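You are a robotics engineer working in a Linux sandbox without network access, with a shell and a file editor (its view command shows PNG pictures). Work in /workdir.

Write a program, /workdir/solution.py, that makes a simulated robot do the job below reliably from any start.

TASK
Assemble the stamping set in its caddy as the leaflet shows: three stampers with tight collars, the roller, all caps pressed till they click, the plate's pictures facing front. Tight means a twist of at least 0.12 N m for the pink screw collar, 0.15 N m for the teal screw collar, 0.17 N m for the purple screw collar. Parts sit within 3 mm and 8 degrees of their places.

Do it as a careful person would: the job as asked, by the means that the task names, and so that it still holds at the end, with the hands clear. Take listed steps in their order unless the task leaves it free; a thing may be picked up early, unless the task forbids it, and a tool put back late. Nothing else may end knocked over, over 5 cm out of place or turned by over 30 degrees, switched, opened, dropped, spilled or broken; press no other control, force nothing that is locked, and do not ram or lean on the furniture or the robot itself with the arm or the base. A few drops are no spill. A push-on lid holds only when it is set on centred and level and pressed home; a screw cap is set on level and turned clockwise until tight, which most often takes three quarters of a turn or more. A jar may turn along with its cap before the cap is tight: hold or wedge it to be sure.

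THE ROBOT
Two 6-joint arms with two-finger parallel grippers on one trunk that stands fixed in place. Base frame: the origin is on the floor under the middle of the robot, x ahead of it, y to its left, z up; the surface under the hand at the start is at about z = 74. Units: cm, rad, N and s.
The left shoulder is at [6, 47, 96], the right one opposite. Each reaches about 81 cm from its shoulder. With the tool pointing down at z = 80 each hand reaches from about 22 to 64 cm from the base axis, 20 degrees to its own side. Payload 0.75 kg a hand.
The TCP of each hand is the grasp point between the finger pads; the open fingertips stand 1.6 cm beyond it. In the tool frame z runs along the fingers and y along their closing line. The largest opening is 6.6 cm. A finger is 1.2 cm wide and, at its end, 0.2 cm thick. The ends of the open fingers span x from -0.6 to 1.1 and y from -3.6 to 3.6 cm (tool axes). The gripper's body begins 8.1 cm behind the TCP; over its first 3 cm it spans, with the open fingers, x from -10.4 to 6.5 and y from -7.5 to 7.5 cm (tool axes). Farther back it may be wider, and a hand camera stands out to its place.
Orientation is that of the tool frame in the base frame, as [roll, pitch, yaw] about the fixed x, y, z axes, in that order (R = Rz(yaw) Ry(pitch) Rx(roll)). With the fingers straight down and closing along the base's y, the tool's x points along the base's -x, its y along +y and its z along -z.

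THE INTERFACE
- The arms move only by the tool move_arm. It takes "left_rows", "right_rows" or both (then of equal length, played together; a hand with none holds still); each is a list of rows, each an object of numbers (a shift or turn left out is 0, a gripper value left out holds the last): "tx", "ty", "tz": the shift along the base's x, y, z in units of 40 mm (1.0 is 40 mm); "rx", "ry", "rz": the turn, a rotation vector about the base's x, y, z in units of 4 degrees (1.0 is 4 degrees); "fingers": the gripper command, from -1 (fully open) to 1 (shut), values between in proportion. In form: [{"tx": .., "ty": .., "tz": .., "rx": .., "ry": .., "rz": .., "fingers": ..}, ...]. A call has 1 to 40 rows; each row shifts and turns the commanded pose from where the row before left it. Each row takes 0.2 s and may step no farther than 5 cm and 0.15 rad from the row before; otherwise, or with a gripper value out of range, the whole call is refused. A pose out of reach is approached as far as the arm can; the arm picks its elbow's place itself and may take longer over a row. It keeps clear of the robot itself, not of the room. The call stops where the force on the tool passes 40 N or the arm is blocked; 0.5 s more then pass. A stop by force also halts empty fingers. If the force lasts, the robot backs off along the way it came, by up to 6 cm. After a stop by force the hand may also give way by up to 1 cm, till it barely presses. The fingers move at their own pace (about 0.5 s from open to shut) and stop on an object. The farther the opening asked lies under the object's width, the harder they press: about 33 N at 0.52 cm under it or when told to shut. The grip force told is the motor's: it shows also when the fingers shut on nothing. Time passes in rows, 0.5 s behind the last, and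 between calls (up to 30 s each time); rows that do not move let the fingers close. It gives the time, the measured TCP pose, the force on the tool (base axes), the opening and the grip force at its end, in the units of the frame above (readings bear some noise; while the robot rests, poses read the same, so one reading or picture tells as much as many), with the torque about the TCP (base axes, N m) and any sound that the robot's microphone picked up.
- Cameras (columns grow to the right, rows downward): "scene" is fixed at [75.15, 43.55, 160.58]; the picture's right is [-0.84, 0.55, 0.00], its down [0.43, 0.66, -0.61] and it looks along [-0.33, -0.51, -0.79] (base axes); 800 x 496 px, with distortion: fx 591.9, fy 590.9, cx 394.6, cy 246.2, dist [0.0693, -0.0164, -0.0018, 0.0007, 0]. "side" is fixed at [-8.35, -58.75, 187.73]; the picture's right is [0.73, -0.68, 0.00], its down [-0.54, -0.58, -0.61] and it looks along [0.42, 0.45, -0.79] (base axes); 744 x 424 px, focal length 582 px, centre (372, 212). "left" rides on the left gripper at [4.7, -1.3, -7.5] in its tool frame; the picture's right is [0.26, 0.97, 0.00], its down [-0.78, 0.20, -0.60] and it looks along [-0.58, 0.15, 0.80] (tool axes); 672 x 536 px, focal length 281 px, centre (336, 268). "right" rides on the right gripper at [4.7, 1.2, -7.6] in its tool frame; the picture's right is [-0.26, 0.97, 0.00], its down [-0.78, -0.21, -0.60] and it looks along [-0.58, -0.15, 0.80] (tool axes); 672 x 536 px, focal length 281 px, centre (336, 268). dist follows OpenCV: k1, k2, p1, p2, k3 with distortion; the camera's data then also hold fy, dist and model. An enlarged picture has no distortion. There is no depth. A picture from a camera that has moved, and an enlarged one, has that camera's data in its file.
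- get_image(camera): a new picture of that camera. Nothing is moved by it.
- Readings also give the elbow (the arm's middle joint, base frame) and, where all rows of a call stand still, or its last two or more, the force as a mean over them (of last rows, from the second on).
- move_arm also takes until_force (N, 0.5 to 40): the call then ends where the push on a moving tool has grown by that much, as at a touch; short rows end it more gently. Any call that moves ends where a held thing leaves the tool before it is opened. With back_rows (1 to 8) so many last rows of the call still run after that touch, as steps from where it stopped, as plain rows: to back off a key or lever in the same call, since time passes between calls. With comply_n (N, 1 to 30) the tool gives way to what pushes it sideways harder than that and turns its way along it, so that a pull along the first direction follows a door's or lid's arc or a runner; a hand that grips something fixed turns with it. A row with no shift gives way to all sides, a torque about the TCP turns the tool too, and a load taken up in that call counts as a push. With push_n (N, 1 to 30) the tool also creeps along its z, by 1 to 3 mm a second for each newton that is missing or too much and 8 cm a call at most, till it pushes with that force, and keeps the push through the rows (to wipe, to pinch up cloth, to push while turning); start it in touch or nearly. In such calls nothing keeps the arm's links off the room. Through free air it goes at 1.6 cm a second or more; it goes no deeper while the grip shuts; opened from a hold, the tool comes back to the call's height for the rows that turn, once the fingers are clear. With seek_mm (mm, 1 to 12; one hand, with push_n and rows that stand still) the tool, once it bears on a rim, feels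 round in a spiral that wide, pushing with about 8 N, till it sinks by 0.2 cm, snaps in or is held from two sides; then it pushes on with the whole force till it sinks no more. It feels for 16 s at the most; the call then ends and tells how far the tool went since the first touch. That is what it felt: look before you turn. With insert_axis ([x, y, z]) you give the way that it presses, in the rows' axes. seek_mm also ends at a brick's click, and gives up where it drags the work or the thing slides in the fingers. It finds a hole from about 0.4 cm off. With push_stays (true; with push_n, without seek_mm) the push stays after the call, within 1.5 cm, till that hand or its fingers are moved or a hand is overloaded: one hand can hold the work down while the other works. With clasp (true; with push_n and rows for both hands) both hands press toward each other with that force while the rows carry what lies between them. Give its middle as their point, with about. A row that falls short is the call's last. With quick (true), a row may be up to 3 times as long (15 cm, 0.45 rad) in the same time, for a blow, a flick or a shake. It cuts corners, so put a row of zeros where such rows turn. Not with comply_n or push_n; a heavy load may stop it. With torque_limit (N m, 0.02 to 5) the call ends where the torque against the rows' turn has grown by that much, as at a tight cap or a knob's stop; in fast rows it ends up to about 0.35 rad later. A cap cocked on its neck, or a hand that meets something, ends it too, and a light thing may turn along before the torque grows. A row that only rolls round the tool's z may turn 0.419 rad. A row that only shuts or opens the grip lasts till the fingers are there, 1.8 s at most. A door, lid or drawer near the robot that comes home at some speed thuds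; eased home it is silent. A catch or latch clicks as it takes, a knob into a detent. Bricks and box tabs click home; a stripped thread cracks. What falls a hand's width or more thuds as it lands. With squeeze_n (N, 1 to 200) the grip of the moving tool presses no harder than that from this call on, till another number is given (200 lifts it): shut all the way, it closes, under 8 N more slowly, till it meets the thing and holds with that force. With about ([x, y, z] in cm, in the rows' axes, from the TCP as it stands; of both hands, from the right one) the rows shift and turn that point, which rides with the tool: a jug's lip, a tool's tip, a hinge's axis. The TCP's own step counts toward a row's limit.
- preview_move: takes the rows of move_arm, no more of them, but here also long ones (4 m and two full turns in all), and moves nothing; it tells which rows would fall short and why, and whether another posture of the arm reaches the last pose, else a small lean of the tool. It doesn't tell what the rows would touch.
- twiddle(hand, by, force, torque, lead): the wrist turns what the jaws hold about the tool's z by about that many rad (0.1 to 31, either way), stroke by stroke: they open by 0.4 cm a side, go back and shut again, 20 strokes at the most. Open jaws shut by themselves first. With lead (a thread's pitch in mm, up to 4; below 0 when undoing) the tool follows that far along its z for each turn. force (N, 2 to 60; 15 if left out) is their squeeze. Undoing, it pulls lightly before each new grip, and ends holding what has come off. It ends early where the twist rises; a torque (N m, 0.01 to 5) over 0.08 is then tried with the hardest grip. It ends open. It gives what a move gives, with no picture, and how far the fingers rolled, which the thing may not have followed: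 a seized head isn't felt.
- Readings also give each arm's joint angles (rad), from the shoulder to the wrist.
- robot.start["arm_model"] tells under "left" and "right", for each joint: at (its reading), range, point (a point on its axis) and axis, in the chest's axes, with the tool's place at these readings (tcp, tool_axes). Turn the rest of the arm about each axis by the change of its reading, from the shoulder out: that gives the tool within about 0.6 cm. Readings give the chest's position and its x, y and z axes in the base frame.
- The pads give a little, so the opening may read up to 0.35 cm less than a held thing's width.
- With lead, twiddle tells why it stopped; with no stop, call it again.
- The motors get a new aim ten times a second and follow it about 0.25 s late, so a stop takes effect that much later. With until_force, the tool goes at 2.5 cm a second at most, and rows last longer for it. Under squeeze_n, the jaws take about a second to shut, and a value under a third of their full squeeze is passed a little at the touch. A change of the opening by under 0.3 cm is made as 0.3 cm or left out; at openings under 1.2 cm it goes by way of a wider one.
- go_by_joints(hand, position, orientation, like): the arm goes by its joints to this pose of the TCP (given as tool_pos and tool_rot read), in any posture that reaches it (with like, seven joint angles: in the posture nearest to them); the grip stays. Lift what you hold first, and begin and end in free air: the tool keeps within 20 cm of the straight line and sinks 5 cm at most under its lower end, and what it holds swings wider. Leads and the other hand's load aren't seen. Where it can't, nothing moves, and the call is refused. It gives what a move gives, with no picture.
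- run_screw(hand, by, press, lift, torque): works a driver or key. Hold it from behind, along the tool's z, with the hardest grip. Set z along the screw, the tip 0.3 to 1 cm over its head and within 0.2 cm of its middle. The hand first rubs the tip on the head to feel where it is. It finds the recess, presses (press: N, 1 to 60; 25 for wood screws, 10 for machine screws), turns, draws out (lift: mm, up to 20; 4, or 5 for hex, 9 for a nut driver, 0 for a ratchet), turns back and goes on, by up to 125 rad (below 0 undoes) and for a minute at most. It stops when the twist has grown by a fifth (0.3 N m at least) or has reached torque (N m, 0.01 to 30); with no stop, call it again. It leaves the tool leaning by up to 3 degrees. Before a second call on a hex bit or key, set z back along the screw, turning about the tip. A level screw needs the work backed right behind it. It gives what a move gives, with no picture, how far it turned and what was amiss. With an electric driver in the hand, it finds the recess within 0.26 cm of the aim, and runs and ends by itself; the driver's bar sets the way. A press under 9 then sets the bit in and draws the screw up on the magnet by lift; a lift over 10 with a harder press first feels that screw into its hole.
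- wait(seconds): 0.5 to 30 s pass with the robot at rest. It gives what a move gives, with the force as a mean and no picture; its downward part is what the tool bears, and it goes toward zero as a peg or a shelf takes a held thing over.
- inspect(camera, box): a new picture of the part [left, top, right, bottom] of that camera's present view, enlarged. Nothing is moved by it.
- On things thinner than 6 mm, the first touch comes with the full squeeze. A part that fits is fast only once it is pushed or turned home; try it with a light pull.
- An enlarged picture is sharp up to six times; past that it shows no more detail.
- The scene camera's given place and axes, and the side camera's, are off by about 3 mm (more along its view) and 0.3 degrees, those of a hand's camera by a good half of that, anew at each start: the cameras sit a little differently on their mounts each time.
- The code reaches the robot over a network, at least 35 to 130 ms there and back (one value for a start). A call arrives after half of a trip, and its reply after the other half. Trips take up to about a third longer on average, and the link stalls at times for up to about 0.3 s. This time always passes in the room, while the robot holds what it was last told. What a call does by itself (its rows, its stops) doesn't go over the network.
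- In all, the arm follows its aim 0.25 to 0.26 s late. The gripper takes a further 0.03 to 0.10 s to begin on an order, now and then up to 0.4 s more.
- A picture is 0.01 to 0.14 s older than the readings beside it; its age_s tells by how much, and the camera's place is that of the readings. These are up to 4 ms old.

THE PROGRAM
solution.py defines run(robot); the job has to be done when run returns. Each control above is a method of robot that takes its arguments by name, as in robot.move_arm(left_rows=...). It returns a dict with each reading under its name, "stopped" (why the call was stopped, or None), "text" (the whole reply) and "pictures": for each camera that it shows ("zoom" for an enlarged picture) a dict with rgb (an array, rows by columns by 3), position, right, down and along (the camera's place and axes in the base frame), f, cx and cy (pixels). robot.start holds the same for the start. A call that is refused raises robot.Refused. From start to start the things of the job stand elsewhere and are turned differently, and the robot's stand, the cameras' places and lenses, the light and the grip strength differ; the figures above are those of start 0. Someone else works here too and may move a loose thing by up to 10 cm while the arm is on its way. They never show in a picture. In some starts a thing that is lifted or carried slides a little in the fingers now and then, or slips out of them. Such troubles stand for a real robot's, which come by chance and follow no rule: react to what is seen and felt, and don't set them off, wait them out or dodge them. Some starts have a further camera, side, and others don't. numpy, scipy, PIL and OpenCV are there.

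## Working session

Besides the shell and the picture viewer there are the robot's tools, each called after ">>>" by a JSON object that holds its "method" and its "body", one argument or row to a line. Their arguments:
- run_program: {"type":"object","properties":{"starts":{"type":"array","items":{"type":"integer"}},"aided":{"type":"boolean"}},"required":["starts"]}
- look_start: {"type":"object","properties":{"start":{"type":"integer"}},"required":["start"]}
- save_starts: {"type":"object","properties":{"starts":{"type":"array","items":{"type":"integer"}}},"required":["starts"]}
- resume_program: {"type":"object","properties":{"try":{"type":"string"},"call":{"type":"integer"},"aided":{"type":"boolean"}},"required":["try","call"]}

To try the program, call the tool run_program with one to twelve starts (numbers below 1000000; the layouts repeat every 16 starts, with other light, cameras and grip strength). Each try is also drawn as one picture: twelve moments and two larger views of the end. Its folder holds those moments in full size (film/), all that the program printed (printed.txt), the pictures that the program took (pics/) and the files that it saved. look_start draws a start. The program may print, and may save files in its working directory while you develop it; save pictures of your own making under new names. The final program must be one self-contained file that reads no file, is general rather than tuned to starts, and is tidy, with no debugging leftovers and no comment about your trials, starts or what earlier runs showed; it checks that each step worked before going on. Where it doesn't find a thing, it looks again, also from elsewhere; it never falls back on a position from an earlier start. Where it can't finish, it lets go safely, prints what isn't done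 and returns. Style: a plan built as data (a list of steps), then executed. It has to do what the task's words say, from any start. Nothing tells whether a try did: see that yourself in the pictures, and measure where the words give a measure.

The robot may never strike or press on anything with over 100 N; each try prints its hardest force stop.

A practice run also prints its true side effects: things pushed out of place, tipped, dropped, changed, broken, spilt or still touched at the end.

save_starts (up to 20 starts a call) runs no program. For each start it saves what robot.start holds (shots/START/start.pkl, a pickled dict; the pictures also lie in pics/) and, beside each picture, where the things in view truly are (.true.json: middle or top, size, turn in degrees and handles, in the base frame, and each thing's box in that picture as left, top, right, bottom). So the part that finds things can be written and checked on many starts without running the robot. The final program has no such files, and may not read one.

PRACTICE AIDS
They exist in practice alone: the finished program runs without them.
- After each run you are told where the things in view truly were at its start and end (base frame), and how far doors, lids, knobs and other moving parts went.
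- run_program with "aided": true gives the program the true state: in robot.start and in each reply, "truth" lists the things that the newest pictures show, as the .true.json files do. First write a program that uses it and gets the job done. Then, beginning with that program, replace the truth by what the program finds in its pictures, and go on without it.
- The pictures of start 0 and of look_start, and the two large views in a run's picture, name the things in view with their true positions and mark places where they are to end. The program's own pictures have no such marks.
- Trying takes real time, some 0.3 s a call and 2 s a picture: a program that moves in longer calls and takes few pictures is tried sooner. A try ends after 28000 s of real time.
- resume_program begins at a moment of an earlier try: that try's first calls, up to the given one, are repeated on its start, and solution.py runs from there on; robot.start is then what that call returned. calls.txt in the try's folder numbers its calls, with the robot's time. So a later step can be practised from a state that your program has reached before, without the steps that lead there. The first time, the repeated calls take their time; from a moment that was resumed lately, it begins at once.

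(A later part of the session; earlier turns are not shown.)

```bash
cd /workdir; cat src/10_geometry.py src/20_arm.py src/50_hand.py
```

```text
"""Assembles the stamping set in its caddy.

Lengths are in cm, angles in rad, forces in N. A pose is a 4 x 4 matrix.
"""
import itertools
from collections import Counter
from dataclasses import dataclass, field, replace
from functools import partial

import cv2
import numpy as np
from scipy.spatial.transform import Rotation

# ---------------------------------------------------------------- geometry

X, Y, Z = np.eye(3)
DOWN = np.diag([-1.0, 1.0, -1.0, 1.0])
rad = np.radians
norm = np.linalg.norm
inv = np.linalg.inv


def unit(vector):
    return vector / np.maximum(norm(vector, axis=-1, keepdims=True), 1e-12)


def make_pose(position, rotation=np.eye(3)):
    position, rotation = np.asarray(position, float), np.asarray(rotation, float)
    pose = np.zeros(np.broadcast_shapes(position.shape[:-1], rotation.shape[:-2]) + (4, 4))
    pose[..., :3, :3], pose[..., :3, 3], pose[..., 3, 3] = rotation, position, 1.0
    return pose


def rotation_of(vector):
    vector = np.asarray(vector, float)
    return Rotation.from_rotvec(vector.reshape(-1, 3)).as_matrix().reshape(vector.shape + (3,))


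def turn(axis, angle):
    """Pose that turns about an axis through the origin."""
    return make_pose(np.zeros(3), rotation_of(np.asarray(angle, float)[..., None] * axis))


def shift(vector):
    return make_pose(vector)


def apply(pose, points):
    return points @ np.swapaxes(pose[..., :3, :3], -1, -2) + pose[..., None, :3, 3]


def nudge(pose, twist):
    """The pose shifted by twist[:3] and turned about its own origin by twist[3:]."""
    twist = np.asarray(twist, float)
    return make_pose(pose[..., :3, 3] + twist[..., :3], rotation_of(twist[..., 3:]) @ pose[..., :3, :3])


def twist_to(start, goal):
    """The twist that nudges start to goal."""
    change = goal[..., :3, :3] @ np.swapaxes(start[..., :3, :3], -1, -2)
    turned = Rotation.from_matrix(change.reshape(-1, 3, 3)).as_rotvec().reshape(change.shape[:-1])
    return np.concatenate([goal[..., :3, 3] - start[..., :3, 3], turned], -1)


def angle_between(a, b):
    return np.arccos(np.clip((unit(a) * unit(b)).sum(-1), -1, 1))


def heading(vector):
    return np.arctan2(vector[..., 1], vector[..., 0])


def compass(angle):
    """Level unit vectors with these headings."""
    return np.stack([np.cos(angle), np.sin(angle), np.zeros_like(angle)], -1)


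def wrap(angle, period=2 * np.pi):
    return (angle + period / 2) % period - period / 2


def set_upright(pose):
    """The rotation about the vertical that is nearest to the pose's."""
    return turn(Z, heading(pose[:3, 0]))[:3, :3]


def tool_frame(azimuth, tilt, roll=0.0):
    """Tool leaning by tilt from straight down, its fingers toward the azimuth."""
    return turn(Z, azimuth) @ turn(Y, -np.asarray(tilt)) @ DOWN @ turn(Z, roll)


class Trouble(Exception):
    """A step did not work out; the scene has to be looked at again."""


# ---------------------------------------------------------------- arm model

UPPER_ARM, FOREARM, HAND = np.hypot(30.0, 6.0), 30.0, 20.0
ELBOW_STRAIGHT = np.arctan2(6.0, 30.0)
WRIST_TO_TOOL = turn(Y, -np.pi / 2) @ DOWN
JOINT_LOW = np.array([-3.0, -1.75, ELBOW_STRAIGHT + 0.24, -2.0, 0.25, -2.9])
JOINT_HIGH = np.array([3.0, 1.19, 2.75, 2.0, 2.12, 2.9])
READ_JOINTS = [0, 1, 3, 4, 5, 6]
CALIBRATION_SPREAD = np.r_[0.02, 0.02, 0.02, 0.06, 0.03, 0.07, [0.004] * 6, [0.17] * 3, [0.003] * 3, 0.6, 0.6, 0.4]
UNMODELLED_SPREAD = np.r_[[0.07] * 3, [0.003] * 3]


def chain(q):
    """Elbow, wrist and tool pose, all from the shoulder, at these joint angles."""
    yaw = turn(Z, q[..., 0])
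    elbow = (yaw @ turn(Y, q[..., 1] + ELBOW_STRAIGHT - np.pi / 2))[..., :3, 0] * UPPER_ARM
    forearm = yaw @ turn(Y, q[..., 1] + q[..., 2] - np.pi / 2)
    wrist = elbow + forearm[..., :3, 0] * FOREARM
    tool = forearm @ turn(X, q[..., 3]) @ turn(Y, q[..., 4]) @ turn(X, q[..., 5]) @ WRIST_TO_TOOL
    tool[..., :3, 3] = wrist + tool[..., :3, 2] * HAND
    return elbow, wrist, tool


def joints_of(tool):
    """Joint angles for a tool pose from the shoulder; out of reach, the elbow is straight."""
    wrist = tool[..., :3, 3] - tool[..., :3, 2] * HAND
    stretch = ((wrist ** 2).sum(-1) - UPPER_ARM ** 2 - FOREARM ** 2) / (2 * UPPER_ARM * FOREARM)
    bend = np.arccos(np.clip(stretch, -1, 1))
    rise = (np.arctan2(wrist[..., 2], norm(wrist[..., :2], axis=-1))
            + np.arctan2(FOREARM * np.sin(bend), UPPER_ARM + FOREARM * np.cos(bend)))
    waist, shoulder, elbow = heading(wrist), np.pi / 2 - ELBOW_STRAIGHT - rise, bend + ELBOW_STRAIGHT
    forearm = turn(Z, waist) @ turn(Y, shoulder + elbow - np.pi / 2)
    rest = np.swapaxes(forearm, -1, -2) @ tool @ WRIST_TO_TOOL.T
    return np.stack([waist, shoulder, elbow, np.arctan2(rest[..., 1, 0], -rest[..., 2, 0]),
                     np.arccos(np.clip(rest[..., 0, 0], -1, 1)),
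                     np.arctan2(rest[..., 0, 1], rest[..., 0, 2])], -1)


def jacobian(q):
    step = 1e-5
    return twist_to(chain(q)[2], chain(q + step * np.eye(6))[2]).T / step


def gravity_torque(q):
    """Rough torque (N m) of the arm's own weight at each joint."""
    def energy(angles):
        elbow, wrist, tool = chain(angles)
        return 0.0981 * (0.85 * elbow[..., 2] + 1.45 * wrist[..., 2] + 8 * tool[..., 2, 2])
    step = 1e-4
    return (energy(q)[..., None] - energy(q[..., None, :] + step * np.eye(6))) / step


def lifted(q, angle):
    """Joint angles with the wrist raised about the shoulder by this angle and the tool turned as before."""
    tool = chain(q)[2]
    tool[..., :3, 3] += chain(q - angle * np.eye(6)[1])[1] - chain(q)[1]
    return np.clip(joints_of(tool), JOINT_LOW - 0.08, JOINT_HIGH + 0.03)


def within_limits(q):
    return ((q >= JOINT_LOW) & (q <= JOINT_HIGH)).all(-1)


class ArmModel:
    """Where a hand and its camera truly are, learnt from pictures of the caddy.

    The calibration holds the joints' zero errors, their give under the arm's weight,
    the camera's error on its mount and a shift of the whole arm.
    """

    def __init__(self, shoulder, mount):
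        self.shoulder, self.mount = shoulder, mount
        self.calibration = np.zeros(len(CALIBRATION_SPREAD))
        self.covariance = np.diag(CALIBRATION_SPREAD ** 2)
        self.sightings = []

    @property
    def calibrated(self):
        return len(self.sightings) >= 4

    def as_read(self, q):
        return shift(self.shoulder) @ chain(q)[2]

    def joints_as_read(self, pose):
        return joints_of(shift(-self.shoulder) @ pose)

    def tool(self, q, calibration=None):
        c = self.calibration if calibration is None else calibration
        true_q = q + c[..., :6] + c[..., 6:12] * gravity_torque(q)
        return shift(self.shoulder + c[..., 18:]) @ chain(true_q)[2]

    def camera_on_tool(self, calibration=None):
        return nudge(self.mount, (self.calibration if calibration is None else calibration)[..., 12:18])

    def solve(self, pose):
        c = self.calibration
        true_q = joints_of(shift(-self.shoulder - c[18:]) @ pose)
        q = true_q - c[:6] - c[6:12] * gravity_torque(true_q - c[:6])
        q[..., 2] = np.where(true_q[..., 2] > ELBOW_STRAIGHT + 0.05, q[..., 2], 0.0)
        return q

    def camera(self, q):
        """Camera poses at joint angles q, and their slopes with the calibration."""
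        step = 1e-5
        trials = self.calibration + step * np.eye(len(self.calibration) + 1, len(self.calibration), -1)
        poses = self.tool(q[..., None, :], trials) @ self.camera_on_tool(trials)
        slopes = twist_to(poses[..., :1, :, :], poses[..., 1:, :, :]) / step
        return poses[..., 0, :, :], np.swapaxes(slopes, -1, -2)

    def predict(self, q):
        """Camera pose at q and its covariance."""
        pose, slopes = self.camera(q)
        return pose, slopes @ self.covariance @ slopes.T + np.diag(UNMODELLED_SPREAD ** 2)

    def learn(self, q, camera, information):
        """Takes in a measured camera pose and fits the calibration anew."""
        weight = information @ inv(np.eye(6) + np.diag(UNMODELLED_SPREAD ** 2) @ information)
        self.sightings.append((q, camera, weight))
        angles, cameras, weights = map(np.array, zip(*self.sightings))
        prior = np.diag(CALIBRATION_SPREAD ** -2.0)
        for step in range(3):
            poses, slopes = self.camera(angles)
            errors = twist_to(poses, cameras)
            misfit = np.einsum('ni,nij,nj->n', errors, weights, errors)
            trust = weights / (1 + (misfit / 30 if step else 0 * misfit))[:, None, None]
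            self.covariance = inv(prior + np.einsum('nia,nij,njb->ab', slopes, trust, slopes, optimize=True))
            pull = np.einsum('nia,nij,nj->a', slopes, trust, errors) - prior @ self.calibration
            self.calibration = self.calibration + self.covariance @ pull


# ---------------------------------------------------------------- a hand

FULL_OPENING, FULL_SQUEEZE = 6.6, 200
PAD = np.array([0.45, 0.0, 0.9])
FINGERTIP = np.array([0.85, 0.0, 1.5])
# Sections of a finger in the tool frame: z, x from and to, inner and outer face beyond half the opening.
FINGER = np.array([(1.5, -0.15, 1.05, 0.0, 0.25), (-5.5, -2.2, 3.1, 0.5, 2.7), (-8.1, -2.2, 3.1, 0.5, 2.7)])
# The rail, the two camera blocks and the wrist: opposite corners in the tool frame.
GRIPPER_BOXES = np.array([[(-2.2, -7.5, -11), (3.1, 7.5, -8)], [(4.2, -2.4, -10.2), (6.5, 2.4, -7.9)],
                          [(-11.4, -2.5, -15), (-6, 2.5, -10.5)], [(-3.7, -3, -23), (2.5, 3, -11)]])
JOINT_STIFFNESS = np.array([150.0, 330.0, 220.0, 40.0, 85.0, 12.0])
ROW_KEYS, ROW_UNITS = ('tx', 'ty', 'tz', 'rx', 'ry', 'rz'), np.r_[[4.0] * 3, [rad(4.0)] * 3]


def finger_corners(opening, side):
    return np.array([(x, side * (opening / 2 + y), z) for z, *sizes in FINGER for x in sizes[:2] for y in sizes[2:]])


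def finger_points(opening):
    """Points all over both fingers, in the tool frame."""
    points = []
    for z in (1.5, 0.7, -0.3, -1.5, -3.0, -5.5, -8.1):
        _, back, front, inner, outer = (np.interp(-z, -FINGER[:, 0], column) for column in FINGER.T)
        points += [(x, side * (opening / 2 + y), z)
                   for x in np.linspace(back, front, 3) for y in (inner, outer) for side in (-1, 1)]
    return np.array(points)


def box_points(low, high):
    """Points on the faces of a box."""
    grid = np.array(list(itertools.product(*(np.linspace(a, b, int((b - a) / 3.1) + 2) for a, b in zip(low, high)))))
    return grid[(np.isclose(grid, low) | np.isclose(grid, high)).any(1)]


GRIPPER_BODY = np.concatenate([box_points(*box) for box in GRIPPER_BOXES])


def gripper_points(opening):
    return np.r_[finger_points(opening), GRIPPER_BODY]


def sticking(q):
    """Middle and half width of the band, from a joint's aim, in which friction lets it come to rest."""
    weight = gravity_torque(q)
    middle = np.array([0, 3.5, 8, 0, -1, 1]) + np.array([0, 1.84, 0, 13, 10, 0]) * weight
    half = np.array([3, 4.5, 7.5, 3, 4, 3]) + np.array([0, 1.06, 0, 0, 0, 0]) * np.abs(weight)
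    return middle / 1000, half / 1000


class Link:
    """The robot, its latest readings and the sounds heard so far."""

    def __init__(self, robot):
        self.robot, self.reading, self.sounds = robot, robot.start, []

    def call(self, control, **arguments):
        try:
            reply = getattr(self.robot, control)(**arguments)
        except self.robot.Refused as refusal:
            raise Trouble(f'{control} was refused: {refusal}') from refusal
        if 'left_tool_pos' in reply:
            self.reading = reply
        self.sounds += [line for line in reply.get('text', '').splitlines() if line.startswith('heard')]
        return reply

    def picture(self, camera, box=None):
        if box is None:
            return self.call('get_image', camera=camera)['pictures'][camera]
        return self.call('inspect', camera=camera, box=[int(round(v)) for v in box])['pictures']['zoom']


class Hand:
    """Moves one arm. Poses are true ones: the arm model stands between them and the readings.

    The intent is where the joints are meant to be. The aim, which the robot is told, lies beyond it
    by their sag, by their friction (side says which way each last ran) and by the trim that landing finds.
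    """

    def __init__(self, link, name):
        self.link, self.name, self.left = link, name, 1 if name == 'left' else -1
        start = link.reading
        shoulder = np.add(start['arm_model'][name]['point'][1], start['chest position'])
        picture = start['pictures'][name] if name in start['pictures'] else link.picture(name)
        self.model = ArmModel(shoulder, inv(self.read_pose) @ upright_pose(camera_of(picture)))
        self.intent = self.aim = self.q
        self.side, self.trim, self.fix = np.zeros(6), np.zeros(6), np.eye(4)
        self.part, self.hold, self.hold_score = None, None, 0.0
        self.parked = False

    def reading(self, key):
        return np.array(self.link.reading[f'{self.name}_{key}'], float)

    @property
    def read_pose(self):
        return make_pose(self.reading('tool_pos'), Rotation.from_euler('xyz', self.reading('tool_rot')).as_matrix())

    @property
    def q(self):
        return self.model.joints_as_read(self.read_pose)

    @property
    def pose(self):
        return self.pose_at(self.q)

    @property
    def opening(self):
        return float(self.reading('width'))

    def pose_at(self, q):
        return self.fix @ self.model.tool(q)

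    def solve(self, pose):
        return self.model.solve(inv(self.fix) @ pose)

    def hulls(self):
        """Corners of convex bodies that enclose the gripper and the arm."""
        elbow, wrist, _ = chain(self.q)
        joints = self.model.shoulder + np.array([np.zeros(3), elbow, wrist])
        links = [np.r_[a + 5.5 * BOX_CORNERS, b + 5.5 * BOX_CORNERS] for a, b in zip(joints, joints[1:])]
        boxes = [box.mean(0) + BOX_CORNERS * (box[1] - box[0] + 2) / 2 for box in GRIPPER_BOXES]
        return links + [apply(self.pose, body) for body in boxes + [finger_corners(self.opening, side) for side in (-1, 1)]]

    def send(self, aims, opening=None, **options):
        """Sends one row for each aim; after a stop the arm is left where it is."""
        for first in range(0, len(aims), 40):
            batch = chain(np.array([self.aim, *aims[first:first + 40]]))[2]
            rows = [dict(zip(ROW_KEYS, map(float, step))) for step in twist_to(batch[:-1], batch[1:]) / ROW_UNITS]
            if opening is not None:
                rows[0]['fingers'] = float(np.clip(1 - 2 * opening / FULL_OPENING, -1, 1))
            stopped = self.link.call('move_arm', **{self.name + '_rows': rows}, **options)['stopped']
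            self.aim = aims[first:first + 40][-1]
            if stopped or 'seek_mm' in options:
                self.anchor()
            if stopped and 'seek_mm' not in options:
                raise Trouble(stopped)

    def restate(self):
        """Tells the robot the aim anew, since rows tell only steps and their errors add up."""
        pose = self.model.as_read(self.aim)
        try:
            self.link.call('go_by_joints', hand=self.name, position=pose[:3, 3].tolist(),
                           orientation=Rotation.from_matrix(pose[:3, :3]).as_euler('xyz').tolist(),
                           like=self.reading('joint angles').tolist())
        except Trouble:
            return False
        return True

    def anchor(self):
        """Holds the arm where it is."""
        self.intent, self.side = self.q, np.zeros(6)
        self.aim = self.intent - sticking(self.intent)[0]
        if not self.restate():
            self.aim = self.q

    def aims_along(self, path, push):
        """Aims that take the joints along a path while the tool pushes down with this force."""
        corners = np.array([self.intent, *path])
        fine = np.concatenate([np.linspace(a, b, int(np.abs(b - a).max() / 0.01) + 3)[1:]
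                               for a, b in zip(corners, corners[1:])])
        sides = []
        for step in np.diff(fine, axis=0, prepend=corners[:1]):
            self.side = np.clip(self.side + step / 0.003, -1, 1)
            sides.append(self.side)
        self.intent = fine[-1]
        middle, half = sticking(fine)
        aims = fine - middle + np.array(sides) * half - self.trim
        return aims - np.array([jacobian(q)[2] for q in fine]) * push / 100 / JOINT_STIFFNESS if push else aims

    def rows_along(self, path, speed, spin=0.13, push=0.0):
        """The aims of rows that follow a path by at most speed cm and spin rad each."""
        aims = np.r_[self.aim[None], self.aims_along(path, push)]
        steps = twist_to(chain(aims[:-1])[2], chain(aims[1:])[2])
        effort = np.max([norm(steps[:, :3], axis=1) / speed, norm(steps[:, 3:], axis=1) / spin,
                         np.abs(np.diff(aims, axis=0)).max(1) / 0.2], 0)
        run = np.r_[0, np.cumsum(effort + 1e-9)]
        places = np.linspace(0, run[-1], int(np.ceil(run[-1])) + 1)[1:]
        return list(np.array([np.interp(places, run, angles) for angles in aims.T]).T)

    def follow(self, path, speed=3.0, spin=0.13, push=0.0):
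        aims = self.rows_along(path, speed, spin, push)
        self.parked = False
        self.send(aims + aims[-1:])

    def joints_for(self, poses):
        return np.clip(self.solve(poses), JOINT_LOW - 0.08, JOINT_HIGH + 0.03)

    def glide(self, goal, speed=1.2, push=0.0):
        """Goes straight to a pose."""
        start = self.pose_at(self.intent)
        twist = twist_to(start, goal)
        count = int(max(norm(twist[:3]) / 0.7, norm(twist[3:]) / 0.08)) + 1
        self.follow(self.joints_for(nudge(start, np.linspace(0, 1, count + 1)[1:, None] * twist)), speed, 0.1, push)

    def rise(self, height):
        self.glide(shift(height * Z) @ self.pose_at(self.intent))

    def set_fingers(self, opening, squeeze=FULL_SQUEEZE):
        self.send([self.aim] * 2, opening, squeeze_n=squeeze)

    def relax(self):
        """Stops pushing and pulling."""
        self.intent, self.side = self.q, np.zeros(6)
        self.follow([self.intent], 0.8)

    def land(self, goal, point=PAD, tolerance=0.06, tries=4, onward=(0, 0, -1.2, 0, 0, 0)):
        """Comes to a pose in free air till this point of the tool is there.

        The joints stick, so each try backs off and comes in with every joint running as it will for the onward twist.
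        """
        target = self.joints_for(goal)
        way = np.linalg.solve(jacobian(target), onward)
        way *= min(1.0, 0.1 / np.abs(way).max())
        run_up = way + np.where(way < -1e-3, -1, 1) * np.maximum(0.012 - np.abs(way), 0)
        for attempt in range(tries):
            self.follow([target - run_up], 1.5, 0.1)
            self.follow([target - way / 2, target], 0.45, 0.03)
            error = (apply(self.pose, point[None]) - apply(goal, point[None]))[0]
            if norm(error[:2]) < tolerance and abs(error[2]) < 2.5 * tolerance:
                break
            if attempt < tries - 1:
                self.trim = np.clip(self.trim + (self.q - target) * (0.7 if attempt else 1.0), -0.03, 0.03)

    def feel_round(self, push):
        """Lets the robot feel in a spiral for the opening under what it holds."""
        self.send([self.aim] * 2, push_n=push, seek_mm=4, insert_axis=[0, 0, -1])
```

```bash
cd /workdir; cat src/55_planner.py src/60_rig.py
```

```text
# ---------------------------------------------------------------- choosing grasps

SPINS, LEANS = rad(np.arange(0, 360, 15)), rad(np.arange(-150, 151, 7.5))
MOST_TILT, FINGER_ROOM, REGRASP_COST = rad(62), 1.7, 7.0
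JOINT_COMFORT = np.array([0.2, 0.2, 0.3, 0.8, 0.3, 0.4])


def opening_for(grip):
    return min(grip.width + FINGER_ROOM + 8 * abs(grip.skew), FULL_OPENING)


def lookout(tool, rise):
    """A pose this much higher than the tool's, from which its camera still sees what lay between the fingers."""
    return shift(rise * (1 + 0.5 * tool[..., 2, 2:3]) * Z) @ tool @ shift(-0.5 * rise * Z)


def squeeze_cost(room, least, ample, weight):
    return np.where(room < least, np.inf, weight * ramp(room, ample, least) ** 2)


def station_cost(scene, hand, tools, opening, rise, stack, carried=None, strained=False):
    """How bad it is to bring the tool straight down, from this high, to each of these poses.

    The parts of the stack are the ones worked on; the fingers may come close to them.
    Strained, the arm goes right up to its joints' limits and the camera's housing may graze the caddy.
    """
    tilts = np.arccos(np.clip(-tools[:, 2, 2], -1, 1))
    costs = np.where(tilts > MOST_TILT, np.inf, 0.6 * (tilts / MOST_TILT) ** 2 + 4 * np.abs(tools[:, 2, 1]))
    outline, worst = gripper_points(opening), np.zeros(len(tools))
    give = 0.7 * strained * (outline[:, 0] > 6)
    for station in (tools, shift(0.4 * rise * Z) @ tools, shift(rise * Z) @ tools, lookout(tools, rise + 2)):
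        alive = np.flatnonzero(np.isfinite(costs + worst))
        q = hand.model.solve(station[alive])
        cost = squeeze_cost((np.minimum(q - JOINT_LOW, JOINT_HIGH - q) + 0.032 * strained) / JOINT_COMFORT, 0, 1, 2.5).sum(1)
        reached = np.isfinite(cost)
        points = apply(station[alive[reached]], outline)
        cost[reached] += squeeze_cost((scene.over_ground(points, stack) + give).min(1), 0.1, 0.45 + 0.7 * strained, 3)
        cost[reached] += squeeze_cost(scene.to_obstacles(points, [carried, *stack], 1.6).min(1), 0.25, 1.6, 5)
        worst[alive] = np.maximum(worst[alive], cost)
    return costs + worst


def grasps_on(shape):
    """Tool poses in a part's frame, by grip, spin and lean, and what speaks against each."""
    poses, costs = [], []
    for grip in shape.grips:
        tools = shift(grip.height * Z + grip.aside * Y) @ tool_frame(SPINS[:, None], LEANS) @ shift(-PAD - grip.short * Z)
        fits = shape_distance(shape, np.eye(4), apply(tools, finger_points(grip.width + 0.2))).min(-1) > 0
        if shape.kind == 'plate':
            fits &= np.abs(tools[..., 0, 1]) > 0.99
        poses.append(tools)
        costs.append(np.where(fits, grip.cost, np.inf))
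    return np.array(poses), np.array(costs)


@dataclass(eq=False)
class Place:
    """Where a part may be put: its pose, how deep it sinks in there, on what, and the cost still to come."""
    pose: np.ndarray
    entry: float = 0.0
    stack: tuple = ()
    value: float = 0.0
    is_seat: bool = False


@dataclass
class Grasp:
    hand: Hand
    tool: np.ndarray
    grip: Grip
    rise: float


class Route:
    """Chooses the hand and the grasp that take a part to its seat, by way of rests on the board if need be."""

    def __init__(self, scene, hands, part, seats):
        self.scene, self.hands, self.part, self.places = scene, hands, part, list(seats)
        self.grasps, self.dislikes = grasps_on(part.shape)
        self.onward = np.min([self.fold(self.table(seat)) + seat.value for seat in seats], 0)

    def rise(self, place, grip):
        """How far the hand has to come up to clear the part, or for the part to come clear."""
        top = apply(place.pose, self.part.shape.points)[:, 2].max()
        return max(top - apply(place.pose, grip.height * Z[None])[0, 2] + 1.6, place.entry + 0.6)

    def cost(self, hand, place, tools, grip):
        there = Part(self.part.name, self.part.shape, place.pose)

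        def station(poses):
            return station_cost(self.scene, hand, poses, opening_for(grip), self.rise(place, grip),
                                (there, *place.stack), self.part)

        costs = station(tools)
        if place.is_seat:
            sight = unit(tools[:, :3, :3] @ (hand.model.mount[:3, 3] - PAD))
            costs += np.minimum(((np.arcsin(sight[:, 2]) - rad(38)) / rad(25)) ** 2, 2.5)
            costs += ramp(tools[:, 2, 0], 0, 0.5) + 1.5 * ramp(tools[:, 2, 2], -0.75, -0.45)
            if self.part.shape.kind == 'collar':
                costs += np.minimum(station(place.pose @ turn(Z, rad(-45)) @ inv(place.pose) @ tools), 3)
        return costs

    def table(self, place):
        """The cost of every hand and grasp for the part in this place."""
        costs = np.full((len(self.hands), *self.dislikes.shape), np.inf)
        for (h, hand), (g, grip) in itertools.product(enumerate(self.hands), enumerate(self.part.shape.grips)):
            usable = np.isfinite(self.dislikes[g])
            costs[h, g][usable] = self.cost(hand, place, place.pose @ self.grasps[g][usable], grip)
        return costs

    def fold(self, costs):
        """The costs if the part may be put down with any spin that leaves it the same."""
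        period = max(1, round(self.part.shape.symmetry / SPINS[1]))
        return np.tile(costs.reshape(*costs.shape[:2], -1, period, len(LEANS)).min(2), (len(SPINS) // period, 1))

    def free_spots(self):
        """A few spots on the board with the most room round them."""
        grid = np.array(list(itertools.product(np.arange(-17, 7, 1.5), np.arange(-28, 29, 2.0), [BOARD_TOP])))
        spots = apply(self.scene.board, grid)
        room = np.min([self.scene.to_obstacles(spots + Z, [self.part], 7.0), -self.scene.inset(CADDY_BOX, spots),
                       self.scene.inset(BOARD_BOX, spots) + 1], 0)
        chosen = []
        for index in np.argsort(-room):
            if room[index] > self.part.shape.radius + 1 and all(norm(spots[index] - spot) > 9 for spot in chosen):
                chosen.append(spots[index])
        return chosen[:5]

    def add_rests(self, tilts):
        """Brings rests on the board into play, each valued by the cheapest way on from there."""
        shape, rests = self.part.shape, []
        for spot, tilt in itertools.product(self.free_spots(), tilts):
            for yaw in rad(np.arange(0, 360, 30)) if tilt else [0.0]:
                pose = shape.resting(spot, rad(tilt), yaw)
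                points = apply(pose, shape.points)
                if min(self.scene.to_obstacles(points, [self.part]).min(), -self.scene.inset(CADDY_BOX, points).max(),
                       self.scene.inset(BOARD_BOX, points).min() + 0.5) > 0.8:
                    rests.append(Place(pose))
        tables = [self.table(rest) for rest in rests]
        for _ in range(3):
            for rest, table in zip(rests, tables):
                rest.value = (table + self.dislikes + self.onward).min() + REGRASP_COST * (1 if rest.pose[2, 2] > 0.9 else 1.3)
                self.onward = np.minimum(self.onward, self.fold(table) + rest.value)
        self.places += [rest for rest in rests if np.isfinite(rest.value)]

    def choose_grasp(self):
        """The best grasp for the part as it lies; a hand that is at work likes to stay as it is."""
        place, shape = self.origin(), self.part.shape
        taking = self.table(place) + self.dislikes
        for h, hand in enumerate(self.hands):
            if not hand.parked and norm(hand.pose[:3, 3] - self.part.middle) < 15:
                turned = norm(twist_to(hand.pose, place.pose @ self.grasps)[..., 3:], axis=-1)
                taking[h] += np.minimum(2 * turned, 1.0) - 1.0
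        if (taking + self.onward).min() > REGRASP_COST + 3 and all(place.is_seat for place in self.places):
            self.add_rests([tilt for tilt in shape.rests[:2] if tilt == 0 or place.pose[2, 2] < 0.7])
        totals = taking + self.onward
        if not np.isfinite(totals.min()):
            return self.strained_grasp(place)
        h, g, s, k = np.unravel_index(totals.argmin(), totals.shape)
        return Grasp(self.hands[h], place.pose @ self.grasps[g, s, k], shape.grips[g], self.rise(place, shape.grips[g]))

    def strained_grasp(self, place):
        """A grasp at the very limit of reach. It may come askew to a lying part, which the closing fingers then turn."""
        shape, axis = self.part.shape, place.pose[:3, 2]
        azimuths, tilts = (a.ravel() for a in np.meshgrid(rad(np.arange(0, 360, 5)), rad(np.arange(-60, 61, 1.5))))
        skews = wrap(azimuths - heading(axis), np.pi) * (abs(axis[2]) < 0.7)
        there, options = Part(self.part.name, shape, place.pose), []
        for hand, grip in itertools.product(self.hands, shape.grips if shape.kind != 'plate' else []):
            heights = grip.height + (shape.height / 2 - grip.height) * np.abs(skews) / rad(100)
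            tools = shift(apply(place.pose, heights[:, None] * Z) + 0.3 * Z) @ tool_frame(azimuths, tilts) @ shift(-PAD - 0.2 * Z)
            costs = station_cost(self.scene, hand, tools, FULL_OPENING, self.rise(place, grip), (there, *place.stack), self.part, True)
            costs += np.where(np.abs(skews) < rad(50), 3 * np.abs(skews), np.inf)
            best = costs.argmin()
            options.append((costs[best], Grasp(hand, tools[best], replace(grip, skew=skews[best]), self.rise(place, grip))))
        cost, grasp = min(options, key=lambda option: option[0], default=(np.inf, None))
        if not np.isfinite(cost):
            raise Trouble(f'no grasp takes the {self.part.name} to its place')
        return grasp

    def origin(self):
        """The part's present place; it may stand in a holder or sit askew in its seat."""
        seat = self.places[0]
        if self.part.shape.alike(seat.pose, self.part.pose):
            return Place(self.part.pose, seat.entry, seat.stack, value=100.0)
        held_up = min(box_distance(*self.scene.fixture(box), self.part.pose[:3, 3]) for box in (PLATE_HOLDER, HANDLE_BLOCK))
        return Place(self.part.pose, 2.0 if held_up < 0.5 else 0.0, value=100.0)

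    def choose_place(self, hand, grip, places):
        """The best of these places for the part as it is held, and the pose that it is to have there."""
        spins = turn(Z, np.arange(0, 2 * np.pi - 0.01, self.part.shape.symmetry or rad(7.5)))
        best = (np.inf, None, None)
        for place in sorted(places, key=lambda place: place.value):
            if place.value < best[0]:
                costs = self.cost(hand, place, place.pose @ spins @ inv(hand.hold), grip) + place.value
                if costs.min() < best[0]:
                    best = (costs.min(), place, place.pose @ spins[costs.argmin()])
        return best[1:]


def work_poses(scene, hand, spot, point, opening, stack):
    """Tool poses, by tilt and azimuth, that put a point of the tool on a spot, and their costs."""
    azimuths = heading(spot - hand.model.shoulder) + rad(np.arange(-90, 91, 7.5))
    tools = shift(spot) @ tool_frame(azimuths, rad(np.arange(10, 41, 6))[:, None]) @ shift(-point)
    costs = station_cost(scene, hand, tools.reshape(-1, 4, 4), opening, 2.5, stack)
    return tools, costs.reshape(tools.shape[:2])


def choose_stroke(scene, hands, spot, opening, stack):
    """The hand, its first pose and the angle for clockwise strokes about the vertical through a spot."""
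    options = []
    for hand in hands:
        tools, costs = work_poses(scene, hand, spot, PAD, opening, stack)
        for steps in (4, 6, 8, 10, 12, 14):
            worst = np.lib.stride_tricks.sliding_window_view(costs, steps + 1, axis=1).max(-1)
            tilt, last = np.unravel_index(worst.argmin(), worst.shape)
            options.append((worst.min() + 30 / steps, hand, tools[tilt, last + steps], steps * rad(7.5)))
    cost, *choice = min(options, key=lambda option: option[0])
    if not np.isfinite(cost):
        raise Trouble('no hand has room to turn the collar')
    return choice


def choose_press(scene, hands, spot, stack):
    """The hand and its pose for pressing a spot with the shut fingers."""
    options = []
    for hand in hands:
        tools, costs = work_poses(scene, hand, spot + 0.6 * Z, FINGERTIP, 0.0, stack)
        options.append((costs.min(), hand, shift(-0.6 * Z) @ tools[np.unravel_index(costs.argmin(), costs.shape)]))
    cost, *choice = min(options, key=lambda option: option[0])
    if not np.isfinite(cost):
        raise Trouble('no hand has room to press the cap')
    return choice


# ---------------------------------------------------------------- moving about and looking

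# Views for a hand: the pad's place in the caddy's frame, and the tool's tilt, roll and swing in degrees.
# They are given for the left hand and mirrored for the right.
CALIBRATION_VIEWS = (((-12, 10, 20), 10, 0, 0), ((-6, 6, 14), 25, -40, 10), ((-8, 12, 13), 10, 50, 0),
                     ((-2, 2, 13), 35, 0, -20), ((-8, 16, 13), 0, -80, 0), ((-10, 0, 13), 20, 40, 0))
SEARCH_VIEWS = (((-8, 22, 24), 15, -30, 0), ((2, 24, 22), 35, 0, 0), ((-4, 34, 18), 10, 0, 0),
                ((-16, 24, 22), 0, 60, 0), ((-16, 2, 24), 10, 0, 0), ((0, 4, 18), 30, 0, 0))
PARKING_PLACE = np.array([15.0, 21.0, 104.0])
FIXED_CAMERA_DOUBT = np.diag([0.4] * 3 + [0.006] * 3)


class Rig:
    """The two hands and the cameras in the scene."""

    def __init__(self, robot):
        self.link = Link(robot)
        self.hands = [Hand(self.link, name) for name in ('left', 'right')]
        self.fixed_cameras = [name for name in ('scene', 'side') if name in robot.start['pictures']]
        self.scene, self.finder, self.fixed_poses = None, None, {}

    def prepare(self):
        """Finds the caddy, calibrates both arms on it and finds the parts."""
        for hand in self.hands:
            hand.anchor()
            hand.set_fingers(FULL_OPENING)
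            hand.follow([hand.joints_for(self.parking_pose(hand))])
            hand.parked = True
        for camera in self.fixed_cameras * 2:
            caddy = find_caddy(self.fixed_view(camera))
            if caddy is not None:
                break
        else:
            raise Trouble('the caddy is not to be seen')
        self.scene = Scene(caddy)
        self.finder = Finder(self.scene)
        views = self.tour(CALIBRATION_VIEWS)
        if not all(hand.model.calibrated for hand in self.hands):
            views += self.tour(SEARCH_VIEWS + CALIBRATION_VIEWS)
        self.scene.leaflet = find_leaflet(views, caddy)
        self.survey(self.overview() + [views])

    @staticmethod
    def parking_pose(hand):
        place = PARKING_PLACE * [1, hand.left, 1]
        return shift(place) @ tool_frame(heading(place - hand.model.shoulder), 0.0)

    def travel(self, hand, goal):
        """Goes by the joints to a pose, rising on the way as little as keeps the hand and its load clear."""
        for other in self.hands:
            if other is not hand:
                self.park(other)
        self.swing(hand, goal)

    def park(self, hand):
        if not hand.parked:
            self.swing(hand, self.parking_pose(hand))
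            hand.parked = True

    def swing(self, hand, goal):
        points, wanted = gripper_points(hand.opening), 4.5
        if hand.part:
            points, wanted = np.r_[points, apply(hand.hold, hand.part.shape.points[::3])], 2.0
        hand.fix, hand.trim = np.eye(4), 0.3 * hand.trim
        ends = np.array([hand.intent, hand.joints_for(goal)])
        for lift in np.arange(0, 0.5, 0.03):
            high = lifted(ends, lift)
            swept = apply(hand.model.tool(np.linspace(*high, 30)), points)
            if min(self.scene.to_obstacles(swept, [hand.part], wanted).min(), self.scene.over_ground(swept).min()) >= wanted:
                break
        for corner, speed in ((high[0], 2.0), (high[1], 3.0), (ends[1], 2.0)):
            if np.abs(corner - hand.intent).max() > 0.002:
                hand.follow([corner], speed)
        hand.restate()

    def hide_arms(self, view, hands, margin):
        for hand in hands:
            for hull in hand.hulls():
                view.hide(hull, margin)

    def fixed_view(self, camera):
        picture = self.link.picture(camera)
        view = View(picture, self.fixed_poses.get(camera, upright_pose(camera_of(picture))))
        self.hide_arms(view, self.hands, 1)
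        return view

    def tiles(self, camera):
        """Enlarged views of the board and the table round it."""
        whole, tiles = self.fixed_view(camera), []
        if camera in self.fixed_poses:
            self.follow_caddy(whole, 0.02 * FIXED_CAMERA_DOUBT, 1.5)
        elif self.register(whole, FIXED_CAMERA_DOUBT, untouched=True, least=0.5):
            self.fixed_poses[camera] = whole.pose
        for x, y in itertools.product((-17, 8), (-29, 0, 29)):
            pixels = whole.project(apply(self.scene.board, np.array([x, y, 0]) + BOX_CORNERS * [15, 18, 3.2]))
            low, high = np.maximum(pixels.min(0), 0), np.minimum(pixels.max(0), whole.clear.shape[::-1])
            if (high - low).min() > 20:
                tiles.append(View(self.link.picture(camera, np.r_[low, high]), whole.pose))
                self.hide_arms(tiles[-1], self.hands, 3)
        return tiles

    def free_of_parts(self, view):
        mask = view.clear.copy()
        self.scene.cover(view, self.scene.standing(), 0.25, mask)
        for box in (PLATE_HOLDER, HANDLE_BLOCK):
            self.scene.cover_box(view, self.scene.fixture(box), 0.2, mask)
        return mask

    def register(self, view, doubt, untouched=False, least=LEAST_SUPPORT):
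        """Corrects a view's pose, off by the doubt's twists, by the caddy; gives the fit if it holds."""
        mask = self.free_of_parts(view)
        fit = fit_caddy(view, self.scene.caddy, doubt, mask, untouched)
        if not untouched and fit.count > 45 and fit.support < 0.8 and self.follow_caddy(view, doubt, 0.5):
            fit = fit_caddy(view, self.scene.caddy, doubt, mask)
        if fit.count < 25 or fit.support < least:
            return None
        view.pose = self.scene.caddy @ inv(fit.pose) @ view.pose
        return fit

    def follow_caddy(self, view, doubt, reach):
        """Looks whether the caddy has slid, by about this reach."""
        freedom = np.c_[doubt, sliding_freedom(view, self.scene.caddy, reach)]
        fit = fit_caddy(view, self.scene.caddy, freedom, self.free_of_parts(view))
        slid = fit.count > 45 and fit.support > SURE_SUPPORT and norm(twist_to(fit.pose, self.scene.caddy) * [1, 1, 0, 0, 0, 12]) > 0.25
        if slid:
            self.scene.slide_caddy(fit.pose)
        return slid

    def look(self, hand):
        """A view from a hand's camera; where it shows the caddy, it also tells where the hand truly is."""
        picture, q = self.link.picture(hand.name), hand.q
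        pose, covariance = hand.model.predict(q)
        view = View(picture, pose)
        for side in (-1, 1):
            view.hide(apply(hand.model.tool(q), finger_corners(hand.opening, side)), 6)
        self.hide_arms(view, [other for other in self.hands if other is not hand], 3)
        if hand.part:
            hand.part.pose = hand.model.tool(q) @ hand.hold
        untouched = not any(part.pose is not None for part in self.scene.parts.values())
        fit = self.register(view, np.linalg.cholesky(covariance), untouched, SURE_SUPPORT if untouched else LEAST_SUPPORT)
        if fit:
            hand.model.learn(q, view.pose, fit.information)
        hand.fix = view.pose @ inv(hand.model.predict(q)[0])
        if hand.part:
            hand.part.pose = hand.pose @ hand.hold
        return view

    def tour(self, stations):
        views = []
        for hand in self.hands:
            for place, tilt, roll, swing in stations:
                spot = apply(self.scene.board, np.array([place]) * [1, hand.left, 1])[0]
                azimuth = heading(spot - hand.model.shoulder) + rad(swing) * hand.left
                pose = shift(spot) @ tool_frame(azimuth, rad(tilt), rad(roll) * hand.left) @ shift(-PAD)
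                if within_limits(hand.model.solve(pose)):
                    self.travel(hand, pose)
                    known, view = len(hand.model.sightings), self.look(hand)
                    if hand.model.calibrated or len(hand.model.sightings) > known:
                        views.append(view)
        return views

    def overview(self):
        """The enlarged views of each fixed camera, with both hands out of the way."""
        for hand in self.hands:
            self.park(hand)
        return [self.tiles(camera) for camera in self.fixed_cameras]

    def survey(self, groups):
        """Checks that the loose parts are where they were, and searches for those that are not."""
        loose = [part for part in self.scene.parts.values() if not part.placed]
        for part in loose:
            if part.pose is not None:
                part.score = self.finder.confirm(sum(groups, []), part, part.pose).score
        self.finder.search(groups, loose)
        if any(part.pose is None or part.score < LEAST_SCORE + 0.08 for part in loose):
            self.finder.search([self.tour(SEARCH_VIEWS), *groups], loose)
        for part in loose:
            if part.pose is None and part.berths:
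                part.pose = part.berths[-1]

    def locate(self, hand, part):
        """Measures a loose part from close by; if it has been moved, looks for it round there."""
        view, was = self.look(hand), part.middle
        sighting = self.finder.identify(view, part, was, 2.0, thorough=True)
        if sighting.score < FAIR_SCORE:
            part.pose = None
            elsewhere = [self.finder.identify(view, part, seed, 1.5 + 0.35 * part.shape.height, thorough=True)
                         for seed in self.finder.seeds(view, part.shape.colour) if norm(seed - was) < 14]
            sighting = max([sighting] + [s for s in elsewhere if s.score > FAIR_SCORE], key=lambda s: s.score)
        if sighting.score < LEAST_SCORE:
            raise Trouble(f'the {part.name} is not where it was')
        part.pose, part.score = sighting.pose, sighting.score

    def measure_held(self, hand, view, grounded=False):
        """Measures how a part sits in the fingers; it may have slid, or nodded about the line between the pads."""
        part, tool = hand.part, hand.pose
        axis, closing, pad = part.pose[:3, 2], tool[:3, 1], apply(tool, PAD[None])[0]
        crop = self.finder.close_window(view, part, part.pose)

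        def fit(shifts, nod, reach, nodded=0.0):
            spin = 0.0 if part.shape.kind != 'barrel' else 0.12 if grounded else 0.03
            turns = np.c_[closing * nod, axis * spin, np.cross(axis, closing) * (0.04 if grounded else 0.012)]
            freedom = np.block([[shifts, np.zeros((3, 3))], [np.zeros((3, 3)), turns]])
            return self.finder.refine(crop, part, shift(pad) @ turn(closing, nodded) @ shift(-pad) @ part.pose, freedom, reach, pad)

        sighting = fit(np.diag([0.2, 0.2, 0.06]), 0.05, 0.45) if grounded else fit(tool[:3, :3] * 0.05, 0.025, 0.25)
        if grounded or sighting.score < hand.hold_score - 0.03:
            nods = (0.0,) if part.shape.kind == 'plate' else (0.0, -0.25, 0.25, -0.55, 0.55)
            slid = max((fit(tool[:3, :3] * [0.4, 0.1, 0.4], 0.15, 0.7, nod) for nod in nods), key=lambda s: s.score)
            sighting = slid if slid.score > sighting.score + 0.05 else sighting
        if sighting.score > 0.3:
            part.pose, hand.hold = sighting.pose, inv(tool) @ sighting.pose
        hand.hold_score = max(sighting.score, 0.0 if grounded else hand.hold_score)
        return sighting
```

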